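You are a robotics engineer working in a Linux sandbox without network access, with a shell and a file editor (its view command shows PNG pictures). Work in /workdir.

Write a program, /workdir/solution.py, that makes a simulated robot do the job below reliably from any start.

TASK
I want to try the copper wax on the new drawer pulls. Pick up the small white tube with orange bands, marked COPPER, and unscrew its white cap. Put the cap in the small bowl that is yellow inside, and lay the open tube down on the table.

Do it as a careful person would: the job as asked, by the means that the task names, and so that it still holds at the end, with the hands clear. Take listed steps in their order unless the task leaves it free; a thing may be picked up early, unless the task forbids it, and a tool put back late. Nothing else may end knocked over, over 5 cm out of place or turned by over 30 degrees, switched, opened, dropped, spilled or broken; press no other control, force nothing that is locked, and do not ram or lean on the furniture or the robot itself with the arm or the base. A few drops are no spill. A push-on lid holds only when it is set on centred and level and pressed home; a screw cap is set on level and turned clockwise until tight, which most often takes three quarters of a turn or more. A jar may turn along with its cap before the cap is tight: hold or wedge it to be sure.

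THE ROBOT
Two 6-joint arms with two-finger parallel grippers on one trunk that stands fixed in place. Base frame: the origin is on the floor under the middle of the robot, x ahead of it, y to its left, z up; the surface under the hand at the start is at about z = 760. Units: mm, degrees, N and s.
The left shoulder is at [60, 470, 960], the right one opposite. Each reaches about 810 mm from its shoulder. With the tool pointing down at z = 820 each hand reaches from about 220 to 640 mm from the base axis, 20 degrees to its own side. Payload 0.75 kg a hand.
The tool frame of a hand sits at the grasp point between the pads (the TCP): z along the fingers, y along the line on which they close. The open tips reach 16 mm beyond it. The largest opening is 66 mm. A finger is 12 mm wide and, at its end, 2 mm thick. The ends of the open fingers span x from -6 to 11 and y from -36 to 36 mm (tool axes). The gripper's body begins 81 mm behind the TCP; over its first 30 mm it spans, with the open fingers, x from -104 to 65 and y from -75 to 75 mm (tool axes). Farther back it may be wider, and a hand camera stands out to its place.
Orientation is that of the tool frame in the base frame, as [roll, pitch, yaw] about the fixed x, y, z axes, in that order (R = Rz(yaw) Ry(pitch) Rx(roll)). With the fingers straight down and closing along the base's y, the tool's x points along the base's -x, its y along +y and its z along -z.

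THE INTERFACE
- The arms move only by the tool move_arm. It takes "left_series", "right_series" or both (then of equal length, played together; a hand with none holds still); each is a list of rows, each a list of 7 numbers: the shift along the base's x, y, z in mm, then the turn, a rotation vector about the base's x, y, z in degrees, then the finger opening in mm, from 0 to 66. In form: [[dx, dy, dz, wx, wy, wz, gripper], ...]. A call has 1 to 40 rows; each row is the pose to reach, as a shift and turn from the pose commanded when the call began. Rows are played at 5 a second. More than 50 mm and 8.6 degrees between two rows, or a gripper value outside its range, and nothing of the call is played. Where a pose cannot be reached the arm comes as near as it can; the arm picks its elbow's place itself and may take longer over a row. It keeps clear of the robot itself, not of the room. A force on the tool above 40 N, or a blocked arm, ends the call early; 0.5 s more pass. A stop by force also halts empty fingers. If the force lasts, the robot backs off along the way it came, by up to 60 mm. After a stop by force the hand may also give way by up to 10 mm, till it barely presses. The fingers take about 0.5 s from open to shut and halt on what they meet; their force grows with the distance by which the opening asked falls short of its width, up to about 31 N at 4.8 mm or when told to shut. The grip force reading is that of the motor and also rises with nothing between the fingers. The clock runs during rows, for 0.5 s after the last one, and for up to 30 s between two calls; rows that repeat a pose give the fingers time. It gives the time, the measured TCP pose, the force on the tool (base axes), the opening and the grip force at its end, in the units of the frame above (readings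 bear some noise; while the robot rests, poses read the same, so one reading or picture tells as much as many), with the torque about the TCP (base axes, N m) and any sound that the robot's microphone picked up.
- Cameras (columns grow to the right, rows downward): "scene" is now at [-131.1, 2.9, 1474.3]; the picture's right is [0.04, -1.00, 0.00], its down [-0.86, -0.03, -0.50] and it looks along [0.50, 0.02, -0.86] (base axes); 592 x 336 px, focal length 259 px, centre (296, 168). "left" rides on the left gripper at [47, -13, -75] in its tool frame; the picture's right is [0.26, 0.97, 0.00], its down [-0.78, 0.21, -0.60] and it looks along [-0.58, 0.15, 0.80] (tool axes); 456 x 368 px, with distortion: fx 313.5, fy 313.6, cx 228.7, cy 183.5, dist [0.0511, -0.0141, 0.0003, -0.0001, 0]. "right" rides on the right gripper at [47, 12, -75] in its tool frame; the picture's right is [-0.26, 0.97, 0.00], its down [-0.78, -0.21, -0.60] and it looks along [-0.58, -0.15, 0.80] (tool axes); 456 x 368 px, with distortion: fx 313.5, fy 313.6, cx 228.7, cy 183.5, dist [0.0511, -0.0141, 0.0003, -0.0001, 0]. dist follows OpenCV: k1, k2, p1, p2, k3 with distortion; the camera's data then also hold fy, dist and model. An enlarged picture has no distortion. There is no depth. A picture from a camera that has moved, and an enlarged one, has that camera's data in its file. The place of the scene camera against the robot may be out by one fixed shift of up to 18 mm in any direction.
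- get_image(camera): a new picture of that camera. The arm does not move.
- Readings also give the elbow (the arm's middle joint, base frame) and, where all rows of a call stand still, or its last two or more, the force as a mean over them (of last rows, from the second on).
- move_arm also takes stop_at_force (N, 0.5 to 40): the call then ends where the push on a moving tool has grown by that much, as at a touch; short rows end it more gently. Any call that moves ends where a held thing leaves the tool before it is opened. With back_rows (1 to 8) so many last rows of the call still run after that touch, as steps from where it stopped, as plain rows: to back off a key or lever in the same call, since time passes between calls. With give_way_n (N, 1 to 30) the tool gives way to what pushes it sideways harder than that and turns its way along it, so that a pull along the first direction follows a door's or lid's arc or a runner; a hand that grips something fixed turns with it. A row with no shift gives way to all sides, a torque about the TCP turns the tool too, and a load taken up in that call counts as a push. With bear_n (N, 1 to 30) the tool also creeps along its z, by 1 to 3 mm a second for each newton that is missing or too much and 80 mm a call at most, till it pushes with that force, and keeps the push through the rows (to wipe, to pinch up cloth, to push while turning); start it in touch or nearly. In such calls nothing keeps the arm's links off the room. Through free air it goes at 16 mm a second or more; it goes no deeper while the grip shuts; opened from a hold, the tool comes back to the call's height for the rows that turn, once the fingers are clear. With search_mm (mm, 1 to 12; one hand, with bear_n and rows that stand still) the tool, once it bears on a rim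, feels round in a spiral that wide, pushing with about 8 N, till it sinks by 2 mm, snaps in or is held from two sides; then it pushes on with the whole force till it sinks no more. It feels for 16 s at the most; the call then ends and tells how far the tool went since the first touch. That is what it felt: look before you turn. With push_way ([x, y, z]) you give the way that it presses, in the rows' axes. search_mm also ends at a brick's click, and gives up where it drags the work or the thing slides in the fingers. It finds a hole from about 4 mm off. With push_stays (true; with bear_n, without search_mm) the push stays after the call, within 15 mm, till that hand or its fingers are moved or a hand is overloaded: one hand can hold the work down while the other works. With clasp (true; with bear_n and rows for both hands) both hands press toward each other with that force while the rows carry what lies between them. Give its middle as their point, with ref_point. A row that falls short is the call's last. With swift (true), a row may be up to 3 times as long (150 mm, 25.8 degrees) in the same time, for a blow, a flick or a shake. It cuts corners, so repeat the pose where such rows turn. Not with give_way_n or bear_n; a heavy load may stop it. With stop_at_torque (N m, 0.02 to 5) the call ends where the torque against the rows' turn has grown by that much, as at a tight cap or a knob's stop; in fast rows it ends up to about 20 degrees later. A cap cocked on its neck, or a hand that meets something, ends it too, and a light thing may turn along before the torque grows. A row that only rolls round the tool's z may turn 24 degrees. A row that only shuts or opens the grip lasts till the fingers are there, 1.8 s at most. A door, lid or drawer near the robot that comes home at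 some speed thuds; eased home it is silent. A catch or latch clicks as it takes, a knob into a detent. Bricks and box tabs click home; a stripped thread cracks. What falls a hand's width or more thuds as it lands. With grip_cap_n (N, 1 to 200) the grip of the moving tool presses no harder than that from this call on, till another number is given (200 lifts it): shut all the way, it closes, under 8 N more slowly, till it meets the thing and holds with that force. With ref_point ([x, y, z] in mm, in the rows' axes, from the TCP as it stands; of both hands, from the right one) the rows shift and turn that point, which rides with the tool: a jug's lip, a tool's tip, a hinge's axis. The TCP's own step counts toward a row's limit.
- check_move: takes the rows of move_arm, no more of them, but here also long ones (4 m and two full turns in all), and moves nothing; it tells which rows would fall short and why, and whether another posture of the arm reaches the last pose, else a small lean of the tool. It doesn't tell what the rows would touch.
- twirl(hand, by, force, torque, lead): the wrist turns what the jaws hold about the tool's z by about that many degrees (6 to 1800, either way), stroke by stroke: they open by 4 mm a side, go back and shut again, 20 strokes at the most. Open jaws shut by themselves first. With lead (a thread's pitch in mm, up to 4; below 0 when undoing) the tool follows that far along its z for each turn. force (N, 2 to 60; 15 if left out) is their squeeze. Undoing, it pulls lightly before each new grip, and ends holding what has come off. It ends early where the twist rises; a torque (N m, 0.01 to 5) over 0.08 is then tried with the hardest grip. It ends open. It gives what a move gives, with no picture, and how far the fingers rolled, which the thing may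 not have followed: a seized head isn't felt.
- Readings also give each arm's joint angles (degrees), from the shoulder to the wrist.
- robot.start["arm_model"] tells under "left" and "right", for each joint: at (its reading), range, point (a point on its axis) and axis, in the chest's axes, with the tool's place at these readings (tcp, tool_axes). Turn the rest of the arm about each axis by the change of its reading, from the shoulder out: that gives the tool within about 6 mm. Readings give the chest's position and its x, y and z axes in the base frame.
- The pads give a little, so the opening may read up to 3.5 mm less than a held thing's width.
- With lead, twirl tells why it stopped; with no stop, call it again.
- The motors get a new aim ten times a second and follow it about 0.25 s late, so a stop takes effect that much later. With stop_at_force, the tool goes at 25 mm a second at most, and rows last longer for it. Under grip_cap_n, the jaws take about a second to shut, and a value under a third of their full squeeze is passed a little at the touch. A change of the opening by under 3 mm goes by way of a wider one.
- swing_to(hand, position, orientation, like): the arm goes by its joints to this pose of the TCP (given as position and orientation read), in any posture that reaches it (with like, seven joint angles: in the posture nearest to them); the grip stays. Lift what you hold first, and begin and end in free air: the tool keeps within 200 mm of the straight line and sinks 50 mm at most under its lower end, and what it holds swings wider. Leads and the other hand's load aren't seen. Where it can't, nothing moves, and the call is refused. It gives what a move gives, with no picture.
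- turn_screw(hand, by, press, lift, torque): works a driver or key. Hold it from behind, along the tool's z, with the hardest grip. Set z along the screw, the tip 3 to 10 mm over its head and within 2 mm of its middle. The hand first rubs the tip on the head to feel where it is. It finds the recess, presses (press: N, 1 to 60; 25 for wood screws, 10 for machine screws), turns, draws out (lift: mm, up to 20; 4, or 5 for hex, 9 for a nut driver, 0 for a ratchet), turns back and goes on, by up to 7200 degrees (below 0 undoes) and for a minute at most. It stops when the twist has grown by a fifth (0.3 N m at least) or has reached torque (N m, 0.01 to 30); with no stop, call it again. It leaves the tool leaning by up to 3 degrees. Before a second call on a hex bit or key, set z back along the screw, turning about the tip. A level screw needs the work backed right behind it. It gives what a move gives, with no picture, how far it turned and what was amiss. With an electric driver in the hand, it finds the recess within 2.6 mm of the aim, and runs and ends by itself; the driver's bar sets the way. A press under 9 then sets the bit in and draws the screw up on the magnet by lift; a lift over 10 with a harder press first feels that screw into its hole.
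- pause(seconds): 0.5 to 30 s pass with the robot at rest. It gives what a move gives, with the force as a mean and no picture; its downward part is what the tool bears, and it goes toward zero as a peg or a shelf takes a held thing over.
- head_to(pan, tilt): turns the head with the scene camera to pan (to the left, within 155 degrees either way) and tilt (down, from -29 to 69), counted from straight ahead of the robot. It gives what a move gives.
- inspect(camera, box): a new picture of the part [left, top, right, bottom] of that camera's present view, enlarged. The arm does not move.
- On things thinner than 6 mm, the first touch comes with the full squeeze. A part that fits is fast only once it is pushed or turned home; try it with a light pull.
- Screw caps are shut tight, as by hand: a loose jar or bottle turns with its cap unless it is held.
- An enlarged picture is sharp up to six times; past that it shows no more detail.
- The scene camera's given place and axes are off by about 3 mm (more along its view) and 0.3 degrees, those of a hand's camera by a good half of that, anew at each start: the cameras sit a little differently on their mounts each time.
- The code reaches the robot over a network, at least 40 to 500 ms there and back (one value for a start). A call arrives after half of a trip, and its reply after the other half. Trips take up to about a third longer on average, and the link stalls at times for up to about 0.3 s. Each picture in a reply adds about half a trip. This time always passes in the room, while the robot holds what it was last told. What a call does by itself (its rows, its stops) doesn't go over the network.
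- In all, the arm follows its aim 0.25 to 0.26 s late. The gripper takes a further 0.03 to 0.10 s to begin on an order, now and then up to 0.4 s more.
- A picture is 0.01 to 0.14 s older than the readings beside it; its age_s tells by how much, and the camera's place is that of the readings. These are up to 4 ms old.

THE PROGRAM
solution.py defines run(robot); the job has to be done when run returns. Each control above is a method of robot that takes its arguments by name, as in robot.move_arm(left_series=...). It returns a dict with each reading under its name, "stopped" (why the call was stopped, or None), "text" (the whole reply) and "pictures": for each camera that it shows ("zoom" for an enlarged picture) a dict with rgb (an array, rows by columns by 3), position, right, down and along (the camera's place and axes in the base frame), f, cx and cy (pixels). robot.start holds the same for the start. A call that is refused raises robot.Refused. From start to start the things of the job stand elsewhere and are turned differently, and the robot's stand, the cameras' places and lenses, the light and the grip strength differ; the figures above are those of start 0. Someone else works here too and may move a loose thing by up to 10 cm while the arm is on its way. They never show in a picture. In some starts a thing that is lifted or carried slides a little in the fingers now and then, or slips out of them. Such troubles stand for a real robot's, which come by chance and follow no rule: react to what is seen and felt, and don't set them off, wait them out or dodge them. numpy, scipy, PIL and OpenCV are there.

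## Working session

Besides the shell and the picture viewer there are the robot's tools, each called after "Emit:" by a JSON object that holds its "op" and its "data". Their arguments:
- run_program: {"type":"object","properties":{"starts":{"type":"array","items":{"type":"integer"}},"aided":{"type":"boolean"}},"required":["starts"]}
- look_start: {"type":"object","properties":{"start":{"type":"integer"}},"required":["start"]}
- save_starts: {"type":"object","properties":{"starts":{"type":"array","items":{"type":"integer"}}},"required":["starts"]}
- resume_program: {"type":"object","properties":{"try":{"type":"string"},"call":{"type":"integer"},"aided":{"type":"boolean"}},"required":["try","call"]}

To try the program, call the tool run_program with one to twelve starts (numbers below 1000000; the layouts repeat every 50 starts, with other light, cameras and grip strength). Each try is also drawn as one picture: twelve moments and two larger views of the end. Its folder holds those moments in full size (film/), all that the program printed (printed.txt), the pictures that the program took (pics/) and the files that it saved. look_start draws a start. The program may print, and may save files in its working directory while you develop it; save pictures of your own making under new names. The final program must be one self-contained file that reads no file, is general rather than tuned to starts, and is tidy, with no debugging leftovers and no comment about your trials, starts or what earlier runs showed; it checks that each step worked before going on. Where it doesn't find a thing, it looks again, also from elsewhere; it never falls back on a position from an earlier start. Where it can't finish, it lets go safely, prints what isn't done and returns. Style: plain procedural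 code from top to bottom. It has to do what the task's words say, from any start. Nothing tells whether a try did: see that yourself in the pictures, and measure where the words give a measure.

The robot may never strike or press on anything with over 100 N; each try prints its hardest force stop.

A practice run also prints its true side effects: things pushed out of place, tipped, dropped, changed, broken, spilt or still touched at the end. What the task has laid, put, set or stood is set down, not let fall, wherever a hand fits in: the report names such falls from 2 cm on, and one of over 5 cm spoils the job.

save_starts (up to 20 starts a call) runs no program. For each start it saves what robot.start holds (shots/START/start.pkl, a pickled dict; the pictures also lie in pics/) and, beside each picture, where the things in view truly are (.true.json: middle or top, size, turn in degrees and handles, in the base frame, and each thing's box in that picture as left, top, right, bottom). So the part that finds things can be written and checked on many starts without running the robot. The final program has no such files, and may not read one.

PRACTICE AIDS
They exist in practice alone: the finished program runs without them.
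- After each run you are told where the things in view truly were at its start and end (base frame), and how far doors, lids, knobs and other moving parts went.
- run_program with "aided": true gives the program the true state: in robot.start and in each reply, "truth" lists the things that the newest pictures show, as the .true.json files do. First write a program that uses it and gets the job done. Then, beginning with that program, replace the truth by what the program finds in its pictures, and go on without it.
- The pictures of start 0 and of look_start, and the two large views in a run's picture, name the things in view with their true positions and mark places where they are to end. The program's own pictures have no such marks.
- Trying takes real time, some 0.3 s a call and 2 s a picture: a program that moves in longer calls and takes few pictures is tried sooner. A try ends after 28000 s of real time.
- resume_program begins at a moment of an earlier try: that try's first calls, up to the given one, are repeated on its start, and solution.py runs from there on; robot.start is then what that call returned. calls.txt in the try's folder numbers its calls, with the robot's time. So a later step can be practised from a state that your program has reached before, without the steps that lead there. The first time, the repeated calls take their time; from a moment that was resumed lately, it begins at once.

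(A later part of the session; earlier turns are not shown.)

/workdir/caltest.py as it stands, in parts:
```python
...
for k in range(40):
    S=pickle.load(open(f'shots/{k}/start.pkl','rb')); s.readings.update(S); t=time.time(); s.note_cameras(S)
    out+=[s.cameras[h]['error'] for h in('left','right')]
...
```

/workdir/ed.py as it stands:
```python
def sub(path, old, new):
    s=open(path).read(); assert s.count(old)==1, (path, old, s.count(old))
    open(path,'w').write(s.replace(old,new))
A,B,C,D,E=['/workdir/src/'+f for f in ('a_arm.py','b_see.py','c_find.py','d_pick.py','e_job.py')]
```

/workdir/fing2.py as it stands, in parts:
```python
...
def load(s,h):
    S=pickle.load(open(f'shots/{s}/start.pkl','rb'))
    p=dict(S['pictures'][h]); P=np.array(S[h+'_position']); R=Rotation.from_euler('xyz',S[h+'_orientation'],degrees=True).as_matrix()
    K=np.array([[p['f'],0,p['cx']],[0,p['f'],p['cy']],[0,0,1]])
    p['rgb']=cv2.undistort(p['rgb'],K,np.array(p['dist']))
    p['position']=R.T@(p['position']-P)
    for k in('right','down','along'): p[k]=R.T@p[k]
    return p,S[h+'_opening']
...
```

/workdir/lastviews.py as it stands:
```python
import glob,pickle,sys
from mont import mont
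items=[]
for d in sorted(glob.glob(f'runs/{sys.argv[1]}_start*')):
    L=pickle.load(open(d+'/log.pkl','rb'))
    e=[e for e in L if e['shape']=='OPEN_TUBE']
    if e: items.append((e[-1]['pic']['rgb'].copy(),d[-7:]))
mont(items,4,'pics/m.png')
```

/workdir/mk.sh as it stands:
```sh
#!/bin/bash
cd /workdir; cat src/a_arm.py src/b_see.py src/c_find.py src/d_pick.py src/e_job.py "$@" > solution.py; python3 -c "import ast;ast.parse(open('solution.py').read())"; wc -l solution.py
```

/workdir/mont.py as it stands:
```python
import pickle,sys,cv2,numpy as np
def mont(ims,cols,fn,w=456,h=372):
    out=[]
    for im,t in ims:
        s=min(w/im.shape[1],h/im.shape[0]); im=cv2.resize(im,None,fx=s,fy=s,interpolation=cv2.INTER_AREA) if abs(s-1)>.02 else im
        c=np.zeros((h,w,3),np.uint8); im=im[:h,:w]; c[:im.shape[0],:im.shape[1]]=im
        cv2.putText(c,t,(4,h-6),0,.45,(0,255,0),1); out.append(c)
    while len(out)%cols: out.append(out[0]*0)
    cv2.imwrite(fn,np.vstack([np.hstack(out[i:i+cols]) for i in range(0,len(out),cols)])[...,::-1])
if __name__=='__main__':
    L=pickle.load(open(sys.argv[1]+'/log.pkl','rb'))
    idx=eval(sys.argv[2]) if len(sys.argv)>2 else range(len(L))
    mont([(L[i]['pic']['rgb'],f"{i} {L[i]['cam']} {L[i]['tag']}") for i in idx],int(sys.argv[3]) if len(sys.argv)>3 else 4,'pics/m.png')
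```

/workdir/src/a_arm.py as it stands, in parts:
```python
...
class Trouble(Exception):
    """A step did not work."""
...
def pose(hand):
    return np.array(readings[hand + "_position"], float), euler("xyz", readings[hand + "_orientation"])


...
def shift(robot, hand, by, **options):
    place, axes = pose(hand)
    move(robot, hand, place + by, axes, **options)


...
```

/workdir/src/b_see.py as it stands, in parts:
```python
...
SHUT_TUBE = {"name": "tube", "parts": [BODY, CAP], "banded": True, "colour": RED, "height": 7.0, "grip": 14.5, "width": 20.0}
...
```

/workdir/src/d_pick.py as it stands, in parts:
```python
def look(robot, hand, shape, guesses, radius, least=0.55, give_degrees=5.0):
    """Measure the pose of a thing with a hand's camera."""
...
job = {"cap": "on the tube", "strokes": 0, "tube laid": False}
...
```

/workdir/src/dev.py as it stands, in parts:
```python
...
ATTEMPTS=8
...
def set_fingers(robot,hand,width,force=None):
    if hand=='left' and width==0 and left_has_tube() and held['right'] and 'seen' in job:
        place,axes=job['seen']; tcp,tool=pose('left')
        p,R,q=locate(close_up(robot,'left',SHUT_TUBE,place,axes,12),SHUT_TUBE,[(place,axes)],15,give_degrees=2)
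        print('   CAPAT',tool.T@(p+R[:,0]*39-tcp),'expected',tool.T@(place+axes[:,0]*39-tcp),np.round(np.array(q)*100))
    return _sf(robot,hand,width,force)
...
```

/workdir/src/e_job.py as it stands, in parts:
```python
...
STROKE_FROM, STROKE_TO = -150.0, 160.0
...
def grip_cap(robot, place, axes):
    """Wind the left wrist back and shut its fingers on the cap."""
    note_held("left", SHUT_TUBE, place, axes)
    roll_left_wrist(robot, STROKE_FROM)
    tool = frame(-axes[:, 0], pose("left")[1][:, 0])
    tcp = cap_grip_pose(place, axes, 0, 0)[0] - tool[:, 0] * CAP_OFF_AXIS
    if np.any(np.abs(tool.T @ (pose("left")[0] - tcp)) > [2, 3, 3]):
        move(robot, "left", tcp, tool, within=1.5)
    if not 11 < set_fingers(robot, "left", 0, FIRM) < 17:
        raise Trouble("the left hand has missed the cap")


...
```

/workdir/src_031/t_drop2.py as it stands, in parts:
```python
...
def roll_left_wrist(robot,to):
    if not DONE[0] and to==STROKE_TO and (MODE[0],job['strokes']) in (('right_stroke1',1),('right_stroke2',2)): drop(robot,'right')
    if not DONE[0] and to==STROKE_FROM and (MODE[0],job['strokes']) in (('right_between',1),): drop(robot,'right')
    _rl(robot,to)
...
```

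Emit:
{"op": "run_program", "data": {"starts": [10,36,18,7,0,12,27,60,51,63,72,85]}}

```text
start 10: the program ran to its end; ended at 239 s after 144 calls; force stops 0; side effects: none; picture: runs/032_start10/film.png
truly, at the start (base frame, mm): copper wax tube middle [462.0, -23.0, 767.0], turned -135.0 degrees; small bowl middle [444.0, 249.0, 783.0], turned -69.0 degrees; tube cap middle [435.0, 3.0, 772.0], turned -135.0 degrees; empty sleeve middle [610.0, -278.0, 761.0]; pull sleeve middle [670.0, -93.0, 770.0]; wrapped cup pull middle [672.0, -104.0, 772.0], turned 100.0 degrees; pull sleeve middle [677.0, 82.0, 770.0]; wrapped cup pull middle [680.0, 93.0, 772.0], turned -110.0 degrees; cup pull middle [670.0, 218.0, 771.0], turned 10.0 degrees
truly, at the end (base frame, mm): copper wax tube middle [421.0, -61.0, 767.0], turned -145.0 degrees; small bowl middle [444.0, 249.0, 783.0], turned -69.0 degrees; tube cap middle [440.0, 251.0, 774.0], turned -12.0 degrees; empty sleeve middle [610.0, -278.0, 761.0]
Done: the cap is in the bowl and the open tube lies on the table. x1

start 36: the program ran to its end; ended at 226 s after 115 calls; force stops 0; side effects: none; picture: runs/032_start36/film.png
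truly, at the start (base frame, mm): copper wax tube middle [412.0, -73.0, 767.0], turned -135.0 degrees; small bowl middle [401.0, 146.0, 783.0], turned -87.0 degrees; tube cap middle [385.0, -47.0, 772.0], turned -135.0 degrees; empty sleeve middle [560.0, -328.0, 761.0]; wrapped cup pull middle [622.0, -154.0, 772.0], turned 100.0 degrees; pull sleeve middle [620.0, -143.0, 770.0]; cup pull middle [619.0, 168.0, 771.0], turned 10.0 degrees; wrapped cup pull middle [630.0, 43.0, 772.0], turned -110.0 degrees; pull sleeve middle [627.0, 32.0, 770.0]; pull sleeve middle [733.0, -300.0, 770.0]; wrapped cup pull middle [744.0, -296.0, 772.0], turned -165.0 degrees
truly, at the end (base frame, mm): copper wax tube middle [426.0, -61.0, 767.0], turned -151.0 degrees; small bowl middle [401.0, 146.0, 783.0], turned -87.0 degrees; tube cap middle [401.0, 148.0, 774.0], turned -49.0 degrees; empty sleeve middle [560.0, -328.0, 761.0]; cross screwdriver middle [600.0, -650.0, 775.0], turned -80.0 degrees
Done: the cap is in the bowl and the open tube lies on the table. x1

start 18: the program ran to its end; ended at 449 s after 241 calls; force stops 0; side effects: none; picture: runs/032_start18/film.png
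truly, at the start (base frame, mm): copper wax tube middle [462.0, -23.0, 767.0], turned -135.0 degrees; small bowl middle [454.0, 208.0, 783.0], turned -106.0 degrees; tube cap middle [435.0, 3.0, 772.0], turned -135.0 degrees; empty sleeve middle [610.0, -278.0, 761.0]; pull sleeve middle [670.0, -93.0, 770.0]; wrapped cup pull middle [672.0, -104.0, 772.0], turned 100.0 degrees; pull sleeve middle [677.0, 82.0, 770.0]; wrapped cup pull middle [680.0, 93.0, 772.0], turned -110.0 degrees; cup pull middle [670.0, 218.0, 771.0], turned 10.0 degrees
truly, at the end (base frame, mm): copper wax tube middle [422.0, -59.0, 767.0], turned -8.0 degrees; small bowl middle [454.0, 208.0, 783.0], turned -106.0 degrees; tube cap middle [464.0, 204.0, 774.0], turned -30.0 degrees; empty sleeve middle [610.0, -278.0, 761.0]
Trouble: the left hand was stopped: stopped in row 11 (left hand): the held thing left the tool x1
Trouble: the right hand was stopped: stopped in row 10 (right hand): the held thing left the tool x1
Trouble: the right hand was stopped: stopped in row 8 (right hand): the held thing left the tool x1
Done: the cap is in the bowl and the open tube lies on the table. x1

start 7: the program ran to its end; ended at 227 s after 149 calls; force stops 0; side effects: none; picture: runs/032_start7/film.png
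truly, at the start (base frame, mm): copper wax tube middle [462.0, -23.0, 767.0], turned -135.0 degrees; small bowl middle [478.0, 282.0, 783.0], turned 119.0 degrees; tube cap middle [435.0, 3.0, 772.0], turned -135.0 degrees; empty sleeve middle [610.0, -278.0, 761.0]; pull sleeve middle [670.0, -93.0, 770.0]; wrapped cup pull middle [672.0, -104.0, 772.0], turned 100.0 degrees; wrapped cup pull middle [680.0, 93.0, 772.0], turned -110.0 degrees; pull sleeve middle [677.0, 82.0, 770.0]; cup pull middle [670.0, 218.0, 771.0], turned 10.0 degrees
truly, at the end (base frame, mm): copper wax tube middle [422.0, -62.0, 767.0], turned -141.0 degrees; small bowl middle [478.0, 282.0, 783.0], turned 119.0 degrees; tube cap middle [476.0, 283.0, 774.0], turned -28.0 degrees; empty sleeve middle [610.0, -278.0, 761.0]
Done: the cap is in the bowl and the open tube lies on the table. x1

start 0: the program ran to its end; ended at 240 s after 151 calls; force stops 0; side effects: none; picture: runs/032_start0/film.png
truly, at the start (base frame, mm): copper wax tube middle [462.0, 27.0, 767.0], turned -135.0 degrees; small bowl middle [466.0, 227.0, 783.0], turned -12.0 degrees; tube cap middle [435.0, 53.0, 772.0], turned -135.0 degrees; cup pull middle [669.0, 268.0, 771.0], turned 10.0 degrees; wrapped cup pull middle [680.0, 143.0, 772.0], turned -110.0 degrees; pull sleeve middle [677.0, 132.0, 770.0]; cup pull middle [736.0, 359.0, 771.0], turned -168.0 degrees; empty sleeve middle [610.0, -228.0, 761.0]; pull sleeve middle [670.0, -43.0, 770.0]; wrapped cup pull middle [672.0, -54.0, 772.0], turned 100.0 degrees; machine screw middle [802.0, 295.0, 764.0], turned 37.0 degrees; machine screw middle [808.0, 292.0, 764.0], turned -142.0 degrees
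truly, at the end (base frame, mm): copper wax tube middle [422.0, -61.0, 767.0], turned -145.0 degrees; small bowl middle [466.0, 227.0, 783.0], turned -12.0 degrees; tube cap middle [467.0, 232.0, 774.0], turned -38.0 degrees; empty sleeve middle [610.0, -228.0, 761.0]; cross screwdriver middle [650.0, -550.0, 775.0], turned -80.0 degrees
Done: the cap is in the bowl and the open tube lies on the table. x1

start 12: the program ran to its end; ended at 358 s after 226 calls; force stops 0; side effects: none; picture: runs/032_start12/film.png
truly, at the start (base frame, mm): copper wax tube middle [412.0, 27.0, 767.0], turned -135.0 degrees; small bowl middle [458.0, 248.0, 783.0], turned -27.0 degrees; tube cap middle [385.0, 53.0, 772.0], turned -135.0 degrees; empty sleeve middle [560.0, -228.0, 761.0]; pull sleeve middle [620.0, -43.0, 770.0]; wrapped cup pull middle [622.0, -54.0, 772.0], turned 100.0 degrees; pull sleeve middle [627.0, 132.0, 770.0]; wrapped cup pull middle [630.0, 143.0, 772.0], turned -110.0 degrees; cup pull middle [620.0, 268.0, 771.0], turned 10.0 degrees
truly, at the end (base frame, mm): copper wax tube middle [426.0, -66.0, 767.0], turned -148.0 degrees; small bowl middle [458.0, 248.0, 783.0], turned -27.0 degrees; tube cap middle [452.0, 250.0, 774.0], turned -29.0 degrees; empty sleeve middle [560.0, -228.0, 761.0]; cross screwdriver middle [600.0, -550.0, 775.0], turned -80.0 degrees; cup pull middle [620.0, 268.0, 771.0], turned 10.0 degrees
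Trouble: the right hand was stopped: stopped in row 10 (right hand): the held thing left the tool x2
Done: the cap is in the bowl and the open tube lies on the table. x1

start 27: the program ran to its end; ended at 188 s after 118 calls; force stops 0; side effects: none; picture: runs/032_start27/film.png
truly, at the start (base frame, mm): copper wax tube middle [412.0, -73.0, 767.0], turned -135.0 degrees; small bowl middle [417.0, 94.0, 783.0], turned 62.0 degrees; tube cap middle [385.0, -47.0, 772.0], turned -135.0 degrees; empty sleeve middle [560.0, -328.0, 761.0]; cup pull middle [620.0, 168.0, 771.0], turned 10.0 degrees; wrapped cup pull middle [622.0, -154.0, 772.0], turned 100.0 degrees; wrapped cup pull middle [630.0, 43.0, 772.0], turned -110.0 degrees; pull sleeve middle [619.0, -143.0, 770.0]; pull sleeve middle [627.0, 32.0, 770.0]; pull sleeve middle [732.0, -300.0, 770.0]; cup pull middle [686.0, 259.0, 771.0], turned -168.0 degrees; wrapped cup pull middle [743.0, -297.0, 772.0], turned -165.0 degrees
truly, at the end (base frame, mm): copper wax tube middle [424.0, -66.0, 767.0], turned -147.0 degrees; small bowl middle [417.0, 94.0, 783.0], turned 62.0 degrees; empty sleeve middle [560.0, -328.0, 761.0]; tube cap middle [418.0, 97.0, 774.0], turned -46.0 degrees; cross screwdriver middle [600.0, -650.0, 775.0], turned -80.0 degrees
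Done: the cap is in the bowl and the open tube lies on the table. x1

start 60: the program ran to its end; ended at 232 s after 147 calls; force stops 0; side effects: none; picture: runs/032_start60/film.png
truly, at the start (base frame, mm): copper wax tube middle [462.0, -23.0, 767.0], turned -135.0 degrees; small bowl middle [444.0, 249.0, 783.0], turned -69.0 degrees; tube cap middle [435.0, 3.0, 772.0], turned -135.0 degrees; empty sleeve middle [610.0, -278.0, 761.0]; pull sleeve middle [670.0, -93.0, 770.0]; wrapped cup pull middle [672.0, -104.0, 772.0], turned 100.0 degrees; pull sleeve middle [677.0, 82.0, 770.0]; wrapped cup pull middle [680.0, 93.0, 772.0], turned -110.0 degrees; cup pull middle [669.0, 218.0, 771.0], turned 10.0 degrees
truly, at the end (base frame, mm): copper wax tube middle [418.0, -63.0, 767.0], turned -144.0 degrees; small bowl middle [444.0, 249.0, 783.0], turned -69.0 degrees; tube cap middle [441.0, 251.0, 774.0], turned -12.0 degrees; empty sleeve middle [610.0, -278.0, 761.0]
Done: the cap is in the bowl and the open tube lies on the table. x1

start 51: the program ran to its end; ended at 249 s after 143 calls; force stops 0; side effects: none; picture: runs/032_start51/film.png
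truly, at the start (base frame, mm): copper wax tube middle [512.0, -73.0, 767.0], turned -135.0 degrees; small bowl middle [405.0, 72.0, 783.0], turned -12.0 degrees; empty sleeve middle [660.0, -328.0, 761.0]
truly, at the end (base frame, mm): copper wax tube middle [420.0, -71.0, 767.0], turned -146.0 degrees; small bowl middle [405.0, 72.0, 783.0], turned -12.0 degrees; tube cap middle [406.0, 72.0, 774.0], turned -33.0 degrees; empty sleeve middle [660.0, -328.0, 761.0]
Done: the cap is in the bowl and the open tube lies on the table. x1

start 63: the program ran to its end; ended at 246 s after 145 calls; force stops 0; side effects: none; picture: runs/032_start63/film.png
truly, at the start (base frame, mm): copper wax tube middle [462.0, 27.0, 767.0], turned -135.0 degrees; small bowl middle [522.0, 168.0, 783.0], turned -82.0 degrees; tube cap middle [435.0, 53.0, 772.0], turned -135.0 degrees; empty sleeve middle [610.0, -228.0, 761.0]; pull sleeve middle [677.0, 132.0, 770.0]; wrapped cup pull middle [680.0, 143.0, 772.0], turned -110.0 degrees; cup pull middle [670.0, 268.0, 771.0], turned 10.0 degrees; pull sleeve middle [670.0, -43.0, 770.0]
truly, at the end (base frame, mm): copper wax tube middle [424.0, -56.0, 767.0], turned -150.0 degrees; small bowl middle [522.0, 168.0, 783.0], turned -82.0 degrees; tube cap middle [516.0, 169.0, 774.0], turned -64.0 degrees; empty sleeve middle [610.0, -228.0, 761.0]; cross screwdriver middle [650.0, -550.0, 775.0], turned -80.0 degrees
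Done: the cap is in the bowl and the open tube lies on the table. x1

start 72: the program ran to its end; ended at 290 s after 144 calls; force stops 0; side effects: none; picture: runs/032_start72/film.png
truly, at the start (base frame, mm): copper wax tube middle [462.0, -23.0, 767.0], turned -135.0 degrees; small bowl middle [444.0, 206.0, 783.0], turned 67.0 degrees; empty sleeve middle [610.0, -278.0, 761.0]; wrapped cup pull middle [672.0, -104.0, 772.0], turned 100.0 degrees; pull sleeve middle [670.0, -93.0, 770.0]; pull sleeve middle [782.0, -250.0, 770.0]; wrapped cup pull middle [793.0, -247.0, 772.0], turned -165.0 degrees; machine screw middle [747.0, -431.0, 763.0], turned -20.0 degrees; machine screw middle [748.0, -464.0, 763.0], turned 8.0 degrees; machine screw middle [760.0, -447.0, 763.0], turned -6.0 degrees; cross screwdriver middle [650.0, -600.0, 775.0], turned -80.0 degrees; machine screw middle [759.0, -478.0, 763.0], turned 22.0 degrees; pull sleeve middle [677.0, 82.0, 770.0]; wrapped cup pull middle [680.0, 93.0, 772.0], turned -110.0 degrees; cup pull middle [670.0, 218.0, 771.0], turned 10.0 degrees
truly, at the end (base frame, mm): copper wax tube middle [423.0, -55.0, 767.0], turned -147.0 degrees; small bowl middle [444.0, 206.0, 783.0], turned 67.0 degrees; tube cap middle [447.0, 208.0, 774.0], turned -32.0 degrees; empty sleeve middle [610.0, -278.0, 761.0]
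Done: the cap is in the bowl and the open tube lies on the table. x1

start 85: the program ran to its end; ended at 258 s after 141 calls; force stops 0; side effects: none; picture: runs/032_start85/film.png
truly, at the start (base frame, mm): copper wax tube middle [462.0, -23.0, 767.0], turned -135.0 degrees; small bowl middle [432.0, 113.0, 783.0], turned 63.0 degrees; tube cap middle [435.0, 3.0, 772.0], turned -135.0 degrees; cup pull middle [670.0, 218.0, 771.0], turned 10.0 degrees; wrapped cup pull middle [680.0, 93.0, 772.0], turned -110.0 degrees; pull sleeve middle [677.0, 82.0, 770.0]; empty sleeve middle [610.0, -278.0, 761.0]; pull sleeve middle [670.0, -93.0, 770.0]; cup pull middle [736.0, 309.0, 771.0], turned -168.0 degrees; wrapped cup pull middle [672.0, -104.0, 772.0], turned 100.0 degrees
truly, at the end (base frame, mm): copper wax tube middle [425.0, -58.0, 767.0], turned -146.0 degrees; small bowl middle [432.0, 113.0, 783.0], turned 63.0 degrees; tube cap middle [433.0, 114.0, 774.0], turned -36.0 degrees; empty sleeve middle [610.0, -278.0, 761.0]
Done: the cap is in the bowl and the open tube lies on the table. x1
```

```bash
cd /workdir; for d in runs/032_*; do echo "== $d $(grep mounting_error $d/trace.txt | cut -c19- | tr '\n' ' ')"; grep CAPAT $d/trace.txt | cut -c9-; done; python3 lastviews.py 032
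```

```text
== runs/032_start0  [ 0.6  0.3 -2.2]  [-1.7  1.6 -0.4] 
 [-1.7  1.  10.6] expected [ 1.1 -0.3 11.9] [37. 98. 63.]
 [-0.8  2.5  9.9] expected [ 0.7  1.  10.4] [36. 98. 64.]
== runs/032_start10  [-1.8 -0.3  1.4]  [ 4.  -0.7 -5.6] 
 [ 2.4 -1.7  9.9] expected [ 1.3  0.4 11.3] [64. 91. 44.]
 [ 1.9 -2.6  9.9] expected [-0.1 -1.  10.1] [61. 91. 38.]
== runs/032_start12  [-0.6 -0.   1.5]  [-3.4  0.9  3.6] 
 [ 0.6 -2.3 10.6] expected [ 1.   0.  11.7] [47. 95. 63.]
 [ 0.8 -1.   8.8] expected [0.7 1.1 9.3] [48. 95. 67.]
== runs/032_start18  [-0.8 -1.1  0.8]  [ 0.4 -1.5 -1.4] 
 [-2.5 -1.3  9.8] expected [ 0.6 -0.6 11.3] [45. 91. 65.]
 [-1.  -0.2  9.9] expected [ 1.1  0.8 10.3] [42. 95. 67.]
== runs/032_start27  [-0.6  1.7  1.8]  [ 3.2  0.2 -1.2] 
 [ 0.1 -0.6 11.3] expected [-0.4  1.3 11.4] [ 54. 100.  65.]
 [ 3.8 -1.5 10.4] expected [ 1.8  0.  10.9] [ 58. 100.  64.]
== runs/032_start36  [0.7 3.  1.4]  [ 1.5 -0.5 -0.4] 
 [ 1.1 -1.6 10.4] expected [ 0.7 -1.1 11.5] [48. 89. 60.]
 [ 2.2  1.8 10.7] expected [ 0.4  2.3 11.3] [44. 93. 95.]
== runs/032_start51  [1.6 1.5 0.3]  [ 2.6  0.5 -2.1] 
 [ 0.5  1.1 10.8] expected [-0.1  0.8 12.2] [63. 88. 44.]
 [ 1.4  0.6 10.9] expected [ 0.2 -0.4 11.3] [61. 89. 33.]
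== runs/032_start60  [-0.1  0.5 -1.1]  [0.9 2.  1. ] 
 [2.  0.6 9.7] expected [ 1.3  0.2 10.2] [48. 91. 71.]
 [ 3.1  1.5 10.7] expected [ 0.9  0.9 11. ] [58. 92. 66.]
== runs/032_start63  [ 0.3 -1.   0.8]  [ 0.4 -0.6  2. ] 
 [0.2 1.2 9.4] expected [-0.4  1.5 10.6] [31. 88. 65.]
 [ 2.8  0.1 10.9] expected [ 1.5 -0.2 10.8] [31. 89. 64.]
== runs/032_start7  [ 1.3  0.9 -2. ]  [ 2.   0.9 -3.8] 
 [ 1.5  1.6 10.8] expected [ 1.8  1.1 11.3] [35. 86. 76.]
 [4.6 1.  9.6] expected [ 2.9  1.  10. ] [44. 93. 74.]
== runs/032_start72  [-1.5  0.5  2.2]  [-0.6 -1.8  1.5] 
 [-0.   0.3  8.3] expected [ 0.  -0.   9.5] [53. 91. 60.]
 [3.  1.  9.6] expected [ 1.1  0.8 10.5] [60. 93. 56.]
== runs/032_start85  [-1.1 -0.2  1.9]  [ 2.6 -1.2 -1. ] 
 [0.4 2.3 9.9] expected [ 0.7  1.  10.2] [41. 87. 56.]
 [ 2.4  2.3 10.4] expected [ 1.1  1.  10.8] [49. 89. 55.]
```

View /workdir/pics/m.png

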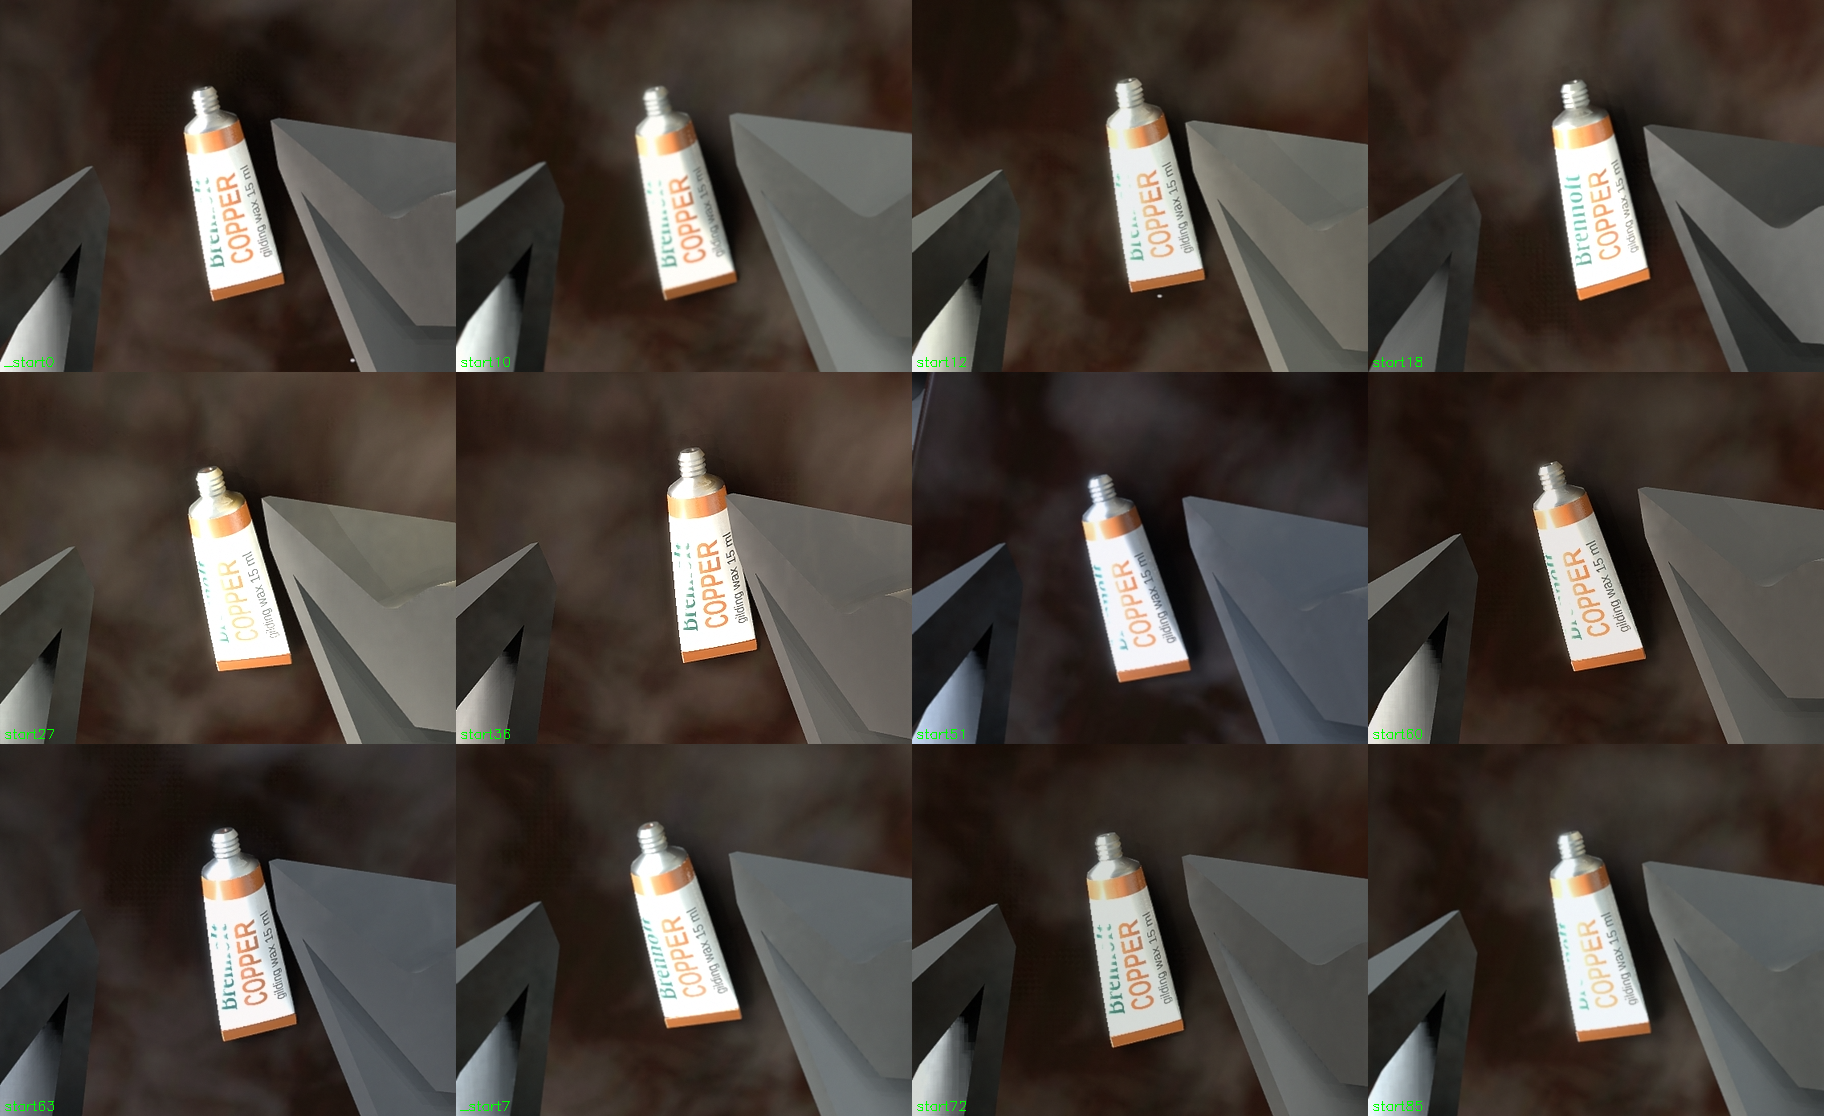

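```bash
cd /workdir && python3 - <<'EOF'
from ed import *
sub(E,'''    """Wind the left wrist back and shut its fingers on the cap."""''','''    """Wind the left wrist back, centre its fingers on the cap once more and shut them."""''')
sub(E,'''    roll_left_wrist(robot, STROKE_FROM)
    tool =''','''    roll_left_wrist(robot, STROKE_FROM)
    place, axes = look(robot, "left", SHUT_TUBE, [(place, axes)], 8, least=0.35, give_degrees=0.5)
    tool =''')
EOF
cat src/t_drop2.py; cat src/t_capdrop.py; cat runs/032_start18/printed.txt; grep -n -E "Trouble|STOCK|set_fingers|plan_grip" runs/032_start18/trace.txt | cut -c1-140 | head -50
```

```text
import zlib
MODE=[None]; DONE=[0]
def drop(robot,hand):
    DONE[0]+=1; print('TEST: mode',MODE[0],'dropping from',hand)
    set_fingers(robot,hand,34); set_fingers(robot,hand,0)
_run2=run
def run(robot):
    MODE[0]=TESTMODES.get(int(robot.start['left_position'][0]),0); print(robot.start['left_position'])
    _run2(robot)
_rl=roll_left_wrist
def roll_left_wrist(robot,to):
    if not DONE[0] and to==STROKE_TO and (MODE[0],job['strokes']) in (('right_stroke1',1),('right_stroke2',2)): drop(robot,'right')
    if not DONE[0] and to==STROKE_FROM and (MODE[0],job['strokes']) in (('right_between',1),): drop(robot,'right')
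    _rl(robot,to)
_pc=put_cap_in_bowl
def put_cap_in_bowl(robot):
    if not DONE[0] and MODE[0]=='open_tube': drop(robot,'right')
    _pc(robot)
_ms=measure_from_the_side
def measure_from_the_side(robot,*a):
    if not DONE[0] and MODE[0]=='held_out': drop(robot,'right')
    return _ms(robot,*a)
_rp=release_pose
NR=[0]
def release_pose(b):
    NR[0]+=1
    if not DONE[0] and MODE[0]=='over_bowl' and NR[0]==3: drop(ROBOT[0],'left')
    return _rp(b)
ROBOT=[None]
_w=work
def work(robot):
    ROBOT[0]=robot; _w(robot)
TESTMODES={335:'right_stroke1',331:'right_stroke2',341:'right_between',286:'open_tube',277:'held_out',381:'over_bowl',340:'right_stroke2',323:'open_tube'}

_pc=put_cap_in_bowl
DROPS=[0]
def put_cap_in_bowl(robot):
    if DROPS[0]==0:
        DROPS[0]+=1; print('TEST: dropping the cap')
        set_fingers(robot,'left',30); set_fingers(robot,'left',0)
    _pc(robot)
Trouble: the left hand was stopped: stopped in row 11 (left hand): the held thing left the tool x1
Trouble: the right hand was stopped: stopped in row 10 (right hand): the held thing left the tool x1
Trouble: the right hand was stopped: stopped in row 8 (right hand): the held thing left the tool x1
Done: the cap is in the bowl and the open tube lies on the table. x1
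6:    plan_grip ('right', 9.6, (0, 12, -2))
7:    plan_grip ('right', 9.6, (0, 12, -2))
8:    plan_grip ('left', 5.0, (0, -20, 0))
9:    plan_grip ('right', 6.6, (0, 0, -4))
10:    plan_grip ('left', 5.0, (0, -20, 0))
13:    plan_grip ('left', 5.0, (0, -20, 0))
21:    set_fingers ('left', 0, 200.0, 20.5, 33.1)
25:Trouble: the left hand was stopped: stopped in row 11 (left hand): the held thing left the tool; the commanded pose is now the measured o
26:   STOCK t 47.5 on the tube {'left': 'tube', 'right': None}
27:    set_fingers ('left', 36, None, 36.3, 0.1)
33:    plan_grip ('right', 11.2, (0, 12, -4))
34:    plan_grip ('right', 11.2, (0, 12, -4))
35:    plan_grip ('left', 5.0, (0, -20, 0))
36:    plan_grip ('right', 7.4, (0, 0, -6))
37:    plan_grip ('left', 5.0, (0, -20, 0))
40:    plan_grip ('left', 5.0, (0, -20, 0))
48:    set_fingers ('left', 0, 200.0, 20.6, 33.3)
60:    set_fingers ('left', 36.0, None, 36.5, 0.0)
65:    plan_grip ('right', 0.0, (0, 12, 0))
68:    plan_grip ('right', 0.0, (0, 12, 0))
76:    set_fingers ('right', 0, 200.0, 20.1, 33.8)
80:Trouble: the right hand was stopped: stopped in row 10 (right hand): the held thing left the tool; the commanded pose is now the measured
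81:   STOCK t 160.7 on the tube {'left': None, 'right': 'tube'}
82:    set_fingers ('right', 36, None, 35.7, 0.0)
88:    plan_grip ('right', 0.0, (0, 12, 0))
89:    plan_grip ('right', 0.0, (0, 12, 0))
92:    plan_grip ('right', 0.0, (0, 12, 0))
93:    plan_grip ('right', 0.0, (0, 12, 0))
101:    set_fingers ('right', 0, 200.0, 20.1, 33.0)
124:    set_fingers ('left', 0, 200.0, 13.9, 32.5)
125:    set_fingers ('right', 0, 6.0, 20.7, 8.5)
132:    set_fingers ('left', 30, None, 30.1, 0.0)
142:    set_fingers ('left', 0, 200.0, 14.2, 32.7)
143:    set_fingers ('right', 0, 6.0, 20.5, 7.9)
161:Trouble: the right hand was stopped: stopped in row 8 (right hand): the held thing left the tool; the commanded pose is now the measured
162:   STOCK t 331.2 off {'left': 'cap', 'right': 'tube'}
163:    set_fingers ('right', 36, None, 35.6, 0.0)
174:    set_fingers ('left', 26, None, 25.9, 0.1)
182:    plan_grip ('right', 0.0, (0, 12, 0))
183:    plan_grip ('right', 0.0, (0, 12, 0))
186:    plan_grip ('right', 0.0, (0, 12, 0))
187:    plan_grip ('right', 0.0, (0, 12, 0))
195:    set_fingers ('right', 0, 6.0, 19.9, 8.0)
211:    set_fingers ('right', 36.0, None, 36.4, 0.1)
```

```bash
cd /workdir && python3 - <<'EOF'
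import pickle
for k in (2,4,5,6,8,9,11,14): print(k,int(pickle.load(open(f'shots/{k}/start.pkl','rb'))['left_position'][0]),end='; ')
m={}
for k,mode in zip((2,4,5,6,8,9),('left_only1','left_only2','giveup_mid','giveup_off','giveup_first','left_only0')):
    m[round(pickle.load(open(f'shots/{k}/start.pkl','rb'))['left_position'][0])]=mode
open('src/t_drop3.py','w').write('''
MODE=[None]; DONE=[0]
def lose(robot):
    DONE[0]+=1; print('TEST: mode',MODE[0])
    set_fingers(robot,'right',40); shift(robot,'right',-pose('right')[1][:,2]*35,step=8); set_fingers(robot,'right',0)
_run2=run
def run(robot):
    global ATTEMPTS
    x=robot.start['left_position'][0]; MODE[0]=TESTMODES[min(TESTMODES,key=lambda k:abs(k-x))]; print(MODE[0])
    if MODE[0].startswith('giveup'): ATTEMPTS=1
    _run2(robot)
_rl=roll_left_wrist
def roll_left_wrist(robot,to):
    if not DONE[0] and to==STROKE_TO and (MODE[0],job['strokes'])==('left_only0',1): lose(robot)
    _rl(robot,to)
    if not DONE[0] and to==STROKE_TO and (MODE[0],job['strokes']) in (('left_only1',1),): lose(robot)
    if not DONE[0] and to==STROKE_TO and (MODE[0],job['strokes'])==('giveup_mid',1): DONE[0]=1; raise Trouble('TEST')
_dg=deepen_grip
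def deepen_grip(robot):
    if not DONE[0] and (MODE[0],job['strokes'])==('left_only2',1): lose(robot)
    _dg(robot)
_pc=put_cap_in_bowl
def put_cap_in_bowl(robot):
    if not DONE[0] and MODE[0]=='giveup_off': DONE[0]=1; raise Trouble('TEST')
    _pc(robot)
_sd=set_down
def set_down(robot,*a):
    if not DONE[0] and MODE[0]=='giveup_first': DONE[0]=1; raise Trouble('TEST')
    return _sd(robot,*a)
TESTMODES=%r
'''%m); print(m)
EOF
./mk.sh src/dev.py src/t_drop3.py
```

```text
2 335; 4 331; 5 341; 6 286; 8 277; 9 381; 11 323; 14 331; {335: 'left_only1', 331: 'left_only2', 342: 'giveup_mid', 287: 'giveup_off', 277: 'giveup_first', 382: 'left_only0'}
1215 solution.py
```

Emit:
{"op": "run_program", "data": {"starts": [2,4,5,6,8,9]}}

```text
start 2: the program ran to its end; ended at 381 s after 208 calls; force stops 0; side effects: none; picture: runs/033_start2/film.png
truly, at the start (base frame, mm): copper wax tube middle [462.0, -23.0, 767.0], turned -135.0 degrees; small bowl middle [331.0, 120.0, 783.0], turned -77.0 degrees; tube cap middle [435.0, 3.0, 772.0], turned -135.0 degrees; empty sleeve middle [610.0, -278.0, 761.0]; pull sleeve middle [670.0, -93.0, 770.0]; wrapped cup pull middle [672.0, -104.0, 772.0], turned 100.0 degrees; pull sleeve middle [677.0, 82.0, 770.0]; wrapped cup pull middle [680.0, 93.0, 772.0], turned -110.0 degrees; cup pull middle [670.0, 218.0, 771.0], turned 10.0 degrees
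truly, at the end (base frame, mm): copper wax tube middle [428.0, -61.0, 767.0], turned -140.0 degrees; small bowl middle [380.0, 159.0, 783.0], turned -74.0 degrees; tube cap middle [376.0, 160.0, 774.0], turned -22.0 degrees; empty sleeve middle [610.0, -278.0, 761.0]
left_only1
TEST: mode left_only1 x1
Trouble: the tube is not in the right hand x1
Trouble: the left hand does not see the tube where it should be x1
Done: the cap is in the bowl and the open tube lies on the table. x1

start 4: the program ran to its end; ended at 455 s after 238 calls; force stops 0; side effects: none; picture: runs/033_start4/film.png
truly, at the start (base frame, mm): copper wax tube middle [512.0, 27.0, 767.0], turned -135.0 degrees; small bowl middle [395.0, 214.0, 783.0], turned -130.0 degrees; tube cap middle [485.0, 53.0, 772.0], turned -135.0 degrees; empty sleeve middle [660.0, -228.0, 761.0]; pull sleeve middle [720.0, -43.0, 770.0]; wrapped cup pull middle [722.0, -54.0, 772.0], turned 100.0 degrees
truly, at the end (base frame, mm): copper wax tube middle [414.0, -59.0, 767.0], turned 37.0 degrees; small bowl middle [395.0, 214.0, 783.0], turned -130.0 degrees; tube cap middle [397.0, 214.0, 774.0], turned 172.0 degrees
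left_only2
TEST: mode left_only2 x1
Trouble: the tube is not in the right hand x1
Done: the cap is in the bowl and the open tube lies on the table. x1

start 5: the program ran to its end; ended at 128 s after 73 calls; force stops 0; side effects: none; picture: runs/033_start5/film.png
truly, at the start (base frame, mm): copper wax tube middle [462.0, -23.0, 767.0], turned -135.0 degrees; small bowl middle [461.0, 113.0, 783.0], turned 177.0 degrees; empty sleeve middle [610.0, -278.0, 761.0]; pull sleeve middle [677.0, 82.0, 770.0]; wrapped cup pull middle [680.0, 93.0, 772.0], turned -110.0 degrees; pull sleeve middle [670.0, -93.0, 770.0]; wrapped cup pull middle [672.0, -104.0, 772.0], turned 100.0 degrees; cup pull middle [670.0, 218.0, 771.0], turned 10.0 degrees
truly, at the end (base frame, mm): copper wax tube middle [420.0, -64.0, 767.0], turned -136.0 degrees; small bowl middle [461.0, 113.0, 783.0], turned 177.0 degrees; empty sleeve middle [610.0, -278.0, 761.0]; tube cap middle [394.0, -38.0, 772.0], turned -136.0 degrees
giveup_mid
Trouble: the right hand was stopped: stopped in row 8 (right hand): the held thing left the tool x1
Not done: the cap is not unscrewed. x1
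Not done: the cap is not in the bowl. x1
Not done: the open tube is not known to be laid down. x1

start 6: the program ran to its end; ended at 200 s after 123 calls; force stops 0; side effects: none; picture: runs/033_start6/film.png
truly, at the start (base frame, mm): copper wax tube middle [462.0, -73.0, 767.0], turned -135.0 degrees; small bowl middle [428.0, 81.0, 783.0], turned -54.0 degrees; tube cap middle [435.0, -47.0, 772.0], turned -135.0 degrees; empty sleeve middle [610.0, -328.0, 761.0]; pull sleeve middle [669.0, -143.0, 770.0]; wrapped cup pull middle [672.0, -154.0, 772.0], turned 100.0 degrees; pull sleeve middle [677.0, 32.0, 770.0]; wrapped cup pull middle [680.0, 43.0, 772.0], turned -110.0 degrees
truly, at the end (base frame, mm): copper wax tube middle [421.0, -61.0, 767.0], turned -144.0 degrees; small bowl middle [428.0, 81.0, 783.0], turned -54.0 degrees; empty sleeve middle [610.0, -328.0, 761.0]
giveup_off
Trouble: TEST x1
Not done: the cap is not in the bowl. x1
Not done: the open tube is not known to be laid down. x1

start 8: the program ran to its end; ended at 71 s after 49 calls; force stops 0; side effects: none; picture: runs/033_start8/film.png
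truly, at the start (base frame, mm): copper wax tube middle [462.0, -23.0, 767.0], turned -135.0 degrees; small bowl middle [415.0, 240.0, 783.0], turned -7.0 degrees; tube cap middle [435.0, 3.0, 772.0], turned -135.0 degrees; empty sleeve middle [610.0, -278.0, 761.0]; pull sleeve middle [670.0, -93.0, 770.0]; wrapped cup pull middle [672.0, -104.0, 772.0], turned 100.0 degrees
truly, at the end (base frame, mm): copper wax tube middle [420.0, -62.0, 767.0], turned -145.0 degrees; small bowl middle [415.0, 240.0, 783.0], turned -7.0 degrees; empty sleeve middle [610.0, -278.0, 761.0]; tube cap middle [397.0, -32.0, 772.0], turned -145.0 degrees
giveup_first
Trouble: TEST x1
Not done: the cap is not unscrewed. x1
Not done: the cap is not in the bowl. x1
Not done: the open tube is not known to be laid down. x1

start 9: the program ran to its end; ended at 430 s after 239 calls; force stops 0; side effects: none; picture: runs/033_start9/film.png
truly, at the start (base frame, mm): copper wax tube middle [462.0, -23.0, 767.0], turned -135.0 degrees; small bowl middle [392.0, 218.0, 783.0], turned -16.0 degrees; tube cap middle [435.0, 3.0, 772.0], turned -135.0 degrees; cup pull middle [669.0, 218.0, 771.0], turned 10.0 degrees; wrapped cup pull middle [680.0, 93.0, 772.0], turned -110.0 degrees; pull sleeve middle [677.0, 82.0, 770.0]; empty sleeve middle [610.0, -278.0, 761.0]; pull sleeve middle [670.0, -93.0, 770.0]; wrapped cup pull middle [672.0, -104.0, 772.0], turned 100.0 degrees; cup pull middle [736.0, 309.0, 771.0], turned -168.0 degrees
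truly, at the end (base frame, mm): copper wax tube middle [426.0, -64.0, 767.0], turned 27.0 degrees; small bowl middle [392.0, 218.0, 783.0], turned -16.0 degrees; tube cap middle [395.0, 216.0, 774.0], turned 120.0 degrees; empty sleeve middle [610.0, -278.0, 761.0]
left_only0
TEST: mode left_only0 x1
Trouble: the tube is not in the right hand x1
Done: the cap is in the bowl and the open tube lies on the table. x1
```

```bash
cd /workdir && grep -n -B14 -A3 "does not see" runs/033_start2/trace.txt | cut -c1-170; tail -22 runs/033_start6/trace.txt | cut -c1-170
```

```text
82-t=166 right [ 457. -111.  906.] err [-0.6  0.2 -2.7] [-0.3  0.4 -0. ] F [-1.4, 1.0, -8.6] open 35.8 0.1 calls 1
83-t=170 right [ 300. -400. 1000.] err [0.5 0.7 2.4] [-0.   0.3  0.2] F [11.8, 5.1, 5.7] open 35.8 0.1 calls 1
84-  see 27 SHUT_TUBE [414.7 -50.4 851.7] ax [-36.  42.  83.] d [-3.4  3.8 -2.6] q [86. 73. 93.] 1.3s
85-    check_held True left [ 3.1 -1.  49. ] [  -1.8   -0.  -100. ] [-18.9 -98.2   0.3]
86-t=180 left [406. -38. 865.] err [-0.1  0.1 -0.4] [ 0.2  0.  -0. ] F [-3.4, 3.4, 5.0] open 14.1 32.5 calls 1
87-t=182 left [406. -38. 865.] err [ 0.2  0.3 -0.3] [ 0.1 -0.1 -0.2] F [6.5, -9.6, 0.0] open 14.1 33.4 calls 1
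88-  see 28 SHUT_TUBE [420.9 -59.2 824. ] ax [-34.  46.  82.] d [ 0.  -0.2  0.3] q [81. 72. 88.] 1.3s
89-    check_held True left [ 2.8 -1.1 48.9] [  -1.8   -0.3 -100. ] [-19.7 -98.    0.6]
90-t=186 left [406. -37. 843.] err [-0.1 -1.4  1.1] [-0.3 -0.1 -0. ] F [2.0, -2.9, 5.6] open 14.1 33.0 calls 1
91-t=190 left [406. -37. 835.] err [ 0.3 -0.5  1.4] [-0.1 -0.4 -0.2] F [-2.1, 4.2, 0.3] open 14.1 33.4 calls 3
92-    set_fingers ('left', 36.0, None, 35.9, 0.0)
93-t=195 left [394. -21. 865.] err [ 1.  -0.3 -4.1] [0.4 0.5 0.1] F [10.7, -14.9, -7.8] open 35.9 0.0 calls 1
94-t=197 left [369.  20. 878.] err [-0.5 -0.8 -2.2] [ 0.3  0.2 -0.2] F [9.6, -15.7, -5.8] open 35.9 0.0 calls 1
95-  see 29 SHUT_TUBE [425.1 -28.  775.5] ax [-61.  76.  22.] d [ 4.  32.   8.5] q [100.   7.  53.] 1.4s
96:Trouble: the left hand does not see the tube where it should be
97-   STOCK t 196.6 on the tube {'left': None, 'right': None}
98-    set_fingers ('left', 36, None, 35.9, 0.1)
99-t=205 left [357.  37. 905.] err [ 0.2 -0.1 -1.4] [-0.3  0.   0.1] F [8.0, -13.7, -4.7] open 35.9 0.1 calls 1
  see 35 OPEN_TUBE [419.7 -66.  800. ] ax [-57.  81.  15.] d [ 0.3 -0.7 -0.7] q [ 72.  70. 100.] 1.3s
    check_held True right [-13.1  -0.1   7.1] [99.1 -1.9 13.3] [  -2.1 -100.     1.5]
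t=158 right [413. -57. 787.] err [0.8 0.1 2.1] [ 0.  -0.2  0. ] F [5.9, 3.3, 4.8] open 20.9 5.7 calls 1
t=160 right [413. -57. 779.] err [0.4 0.2 0.9] [ 0.1 -0.   0.1] F [-3.5, -3.0, -1.0] open 20.9 5.9 calls 2
    set_fingers ('right', 36.0, None, 35.7, 0.1)
t=165 right [419. -65. 813.] err [-0.8 -0.2 -2.9] [-0.1  0.4  0. ] F [4.1, 4.3, -7.7] open 35.7 0.1 calls 1
t=166 right [409. -50. 859.] err [-0.5 -1.1 -2.3] [-0.   0.2 -0. ] F [-3.3, -3.4, -8.3] open 35.7 0.1 calls 1
  see 36 OPEN_TUBE [418.5 -68.3 767.7] ax [-56.  82.  10.] d [-1.3 -2.9  0.6] q [100.  56.  97.] 1.1s
t=172 right [ 300. -400. 1000.] err [0.9 1.6 2.1] [ 0.2 -0.4  0.1] F [12.2, 5.1, 3.4] open 35.7 0.0 calls 1
   STOCK t 172.5 off {'left': 'cap', 'right': None}
t=180 left [412.  11. 850.] err [ 0.7 -0.5  3.7] [-0.5 -0.5 -0.3] F [-14.8, 22.7, -0.4] open 14.2 25.2 calls 1
t=182 left [418.   4. 811.] err [ 0.4 -0.4  3.3] [-0.1 -0.3 -0.1] F [-14.4, 21.9, 2.2] open 14.2 25.2 calls 1
    check_held True left [-0.   0.  11.6] [  0.   0. 100.] [  0. 100.   0.]
t=184 left [418.   4. 789.] err [-0.5 -0.3 -0.9] [-0.1  0.   0.1] F [-2.1, 3.4, 4.6] open 14.2 25.4 calls 1
t=188 left [418.   4. 781.] err [-0.1 -0.1  0.8] [ 0.1 -0.1  0.1] F [-5.6, 7.7, -1.9] open 14.2 24.7 calls 3
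    set_fingers ('left', 33.0, None, 33.1, 0.0)
t=192 left [413.   2. 817.] err [ 0.1 -1.1 -0.3] [-0.2 -0.2 -0. ] F [19.0, -28.0, -3.4] open 33.1 0.1 calls 1
t=193 left [387.  -5. 853.] err [-0.2  0.5 -3.3] [0.1 0.2 0. ] F [15.8, -24.5, -4.1] open 33.1 0.0 calls 1
  see 39 LOOSE_CAP [420.7   2.7 769. ] ax [ -4.  -5. 100.] d [ 1.4 -1.6  2. ] q [100.   0.   0.] 1.6s
t=200 left [ 300.  400. 1000.] err [ 1.  -0.8  1.7] [ 0.2 -0.3  0. ] F [11.9, -5.4, 3.4] open 33.1 0.2 calls 1
Not done: the cap is not in the bowl.
Not done: the open tube is not known to be laid down.
```

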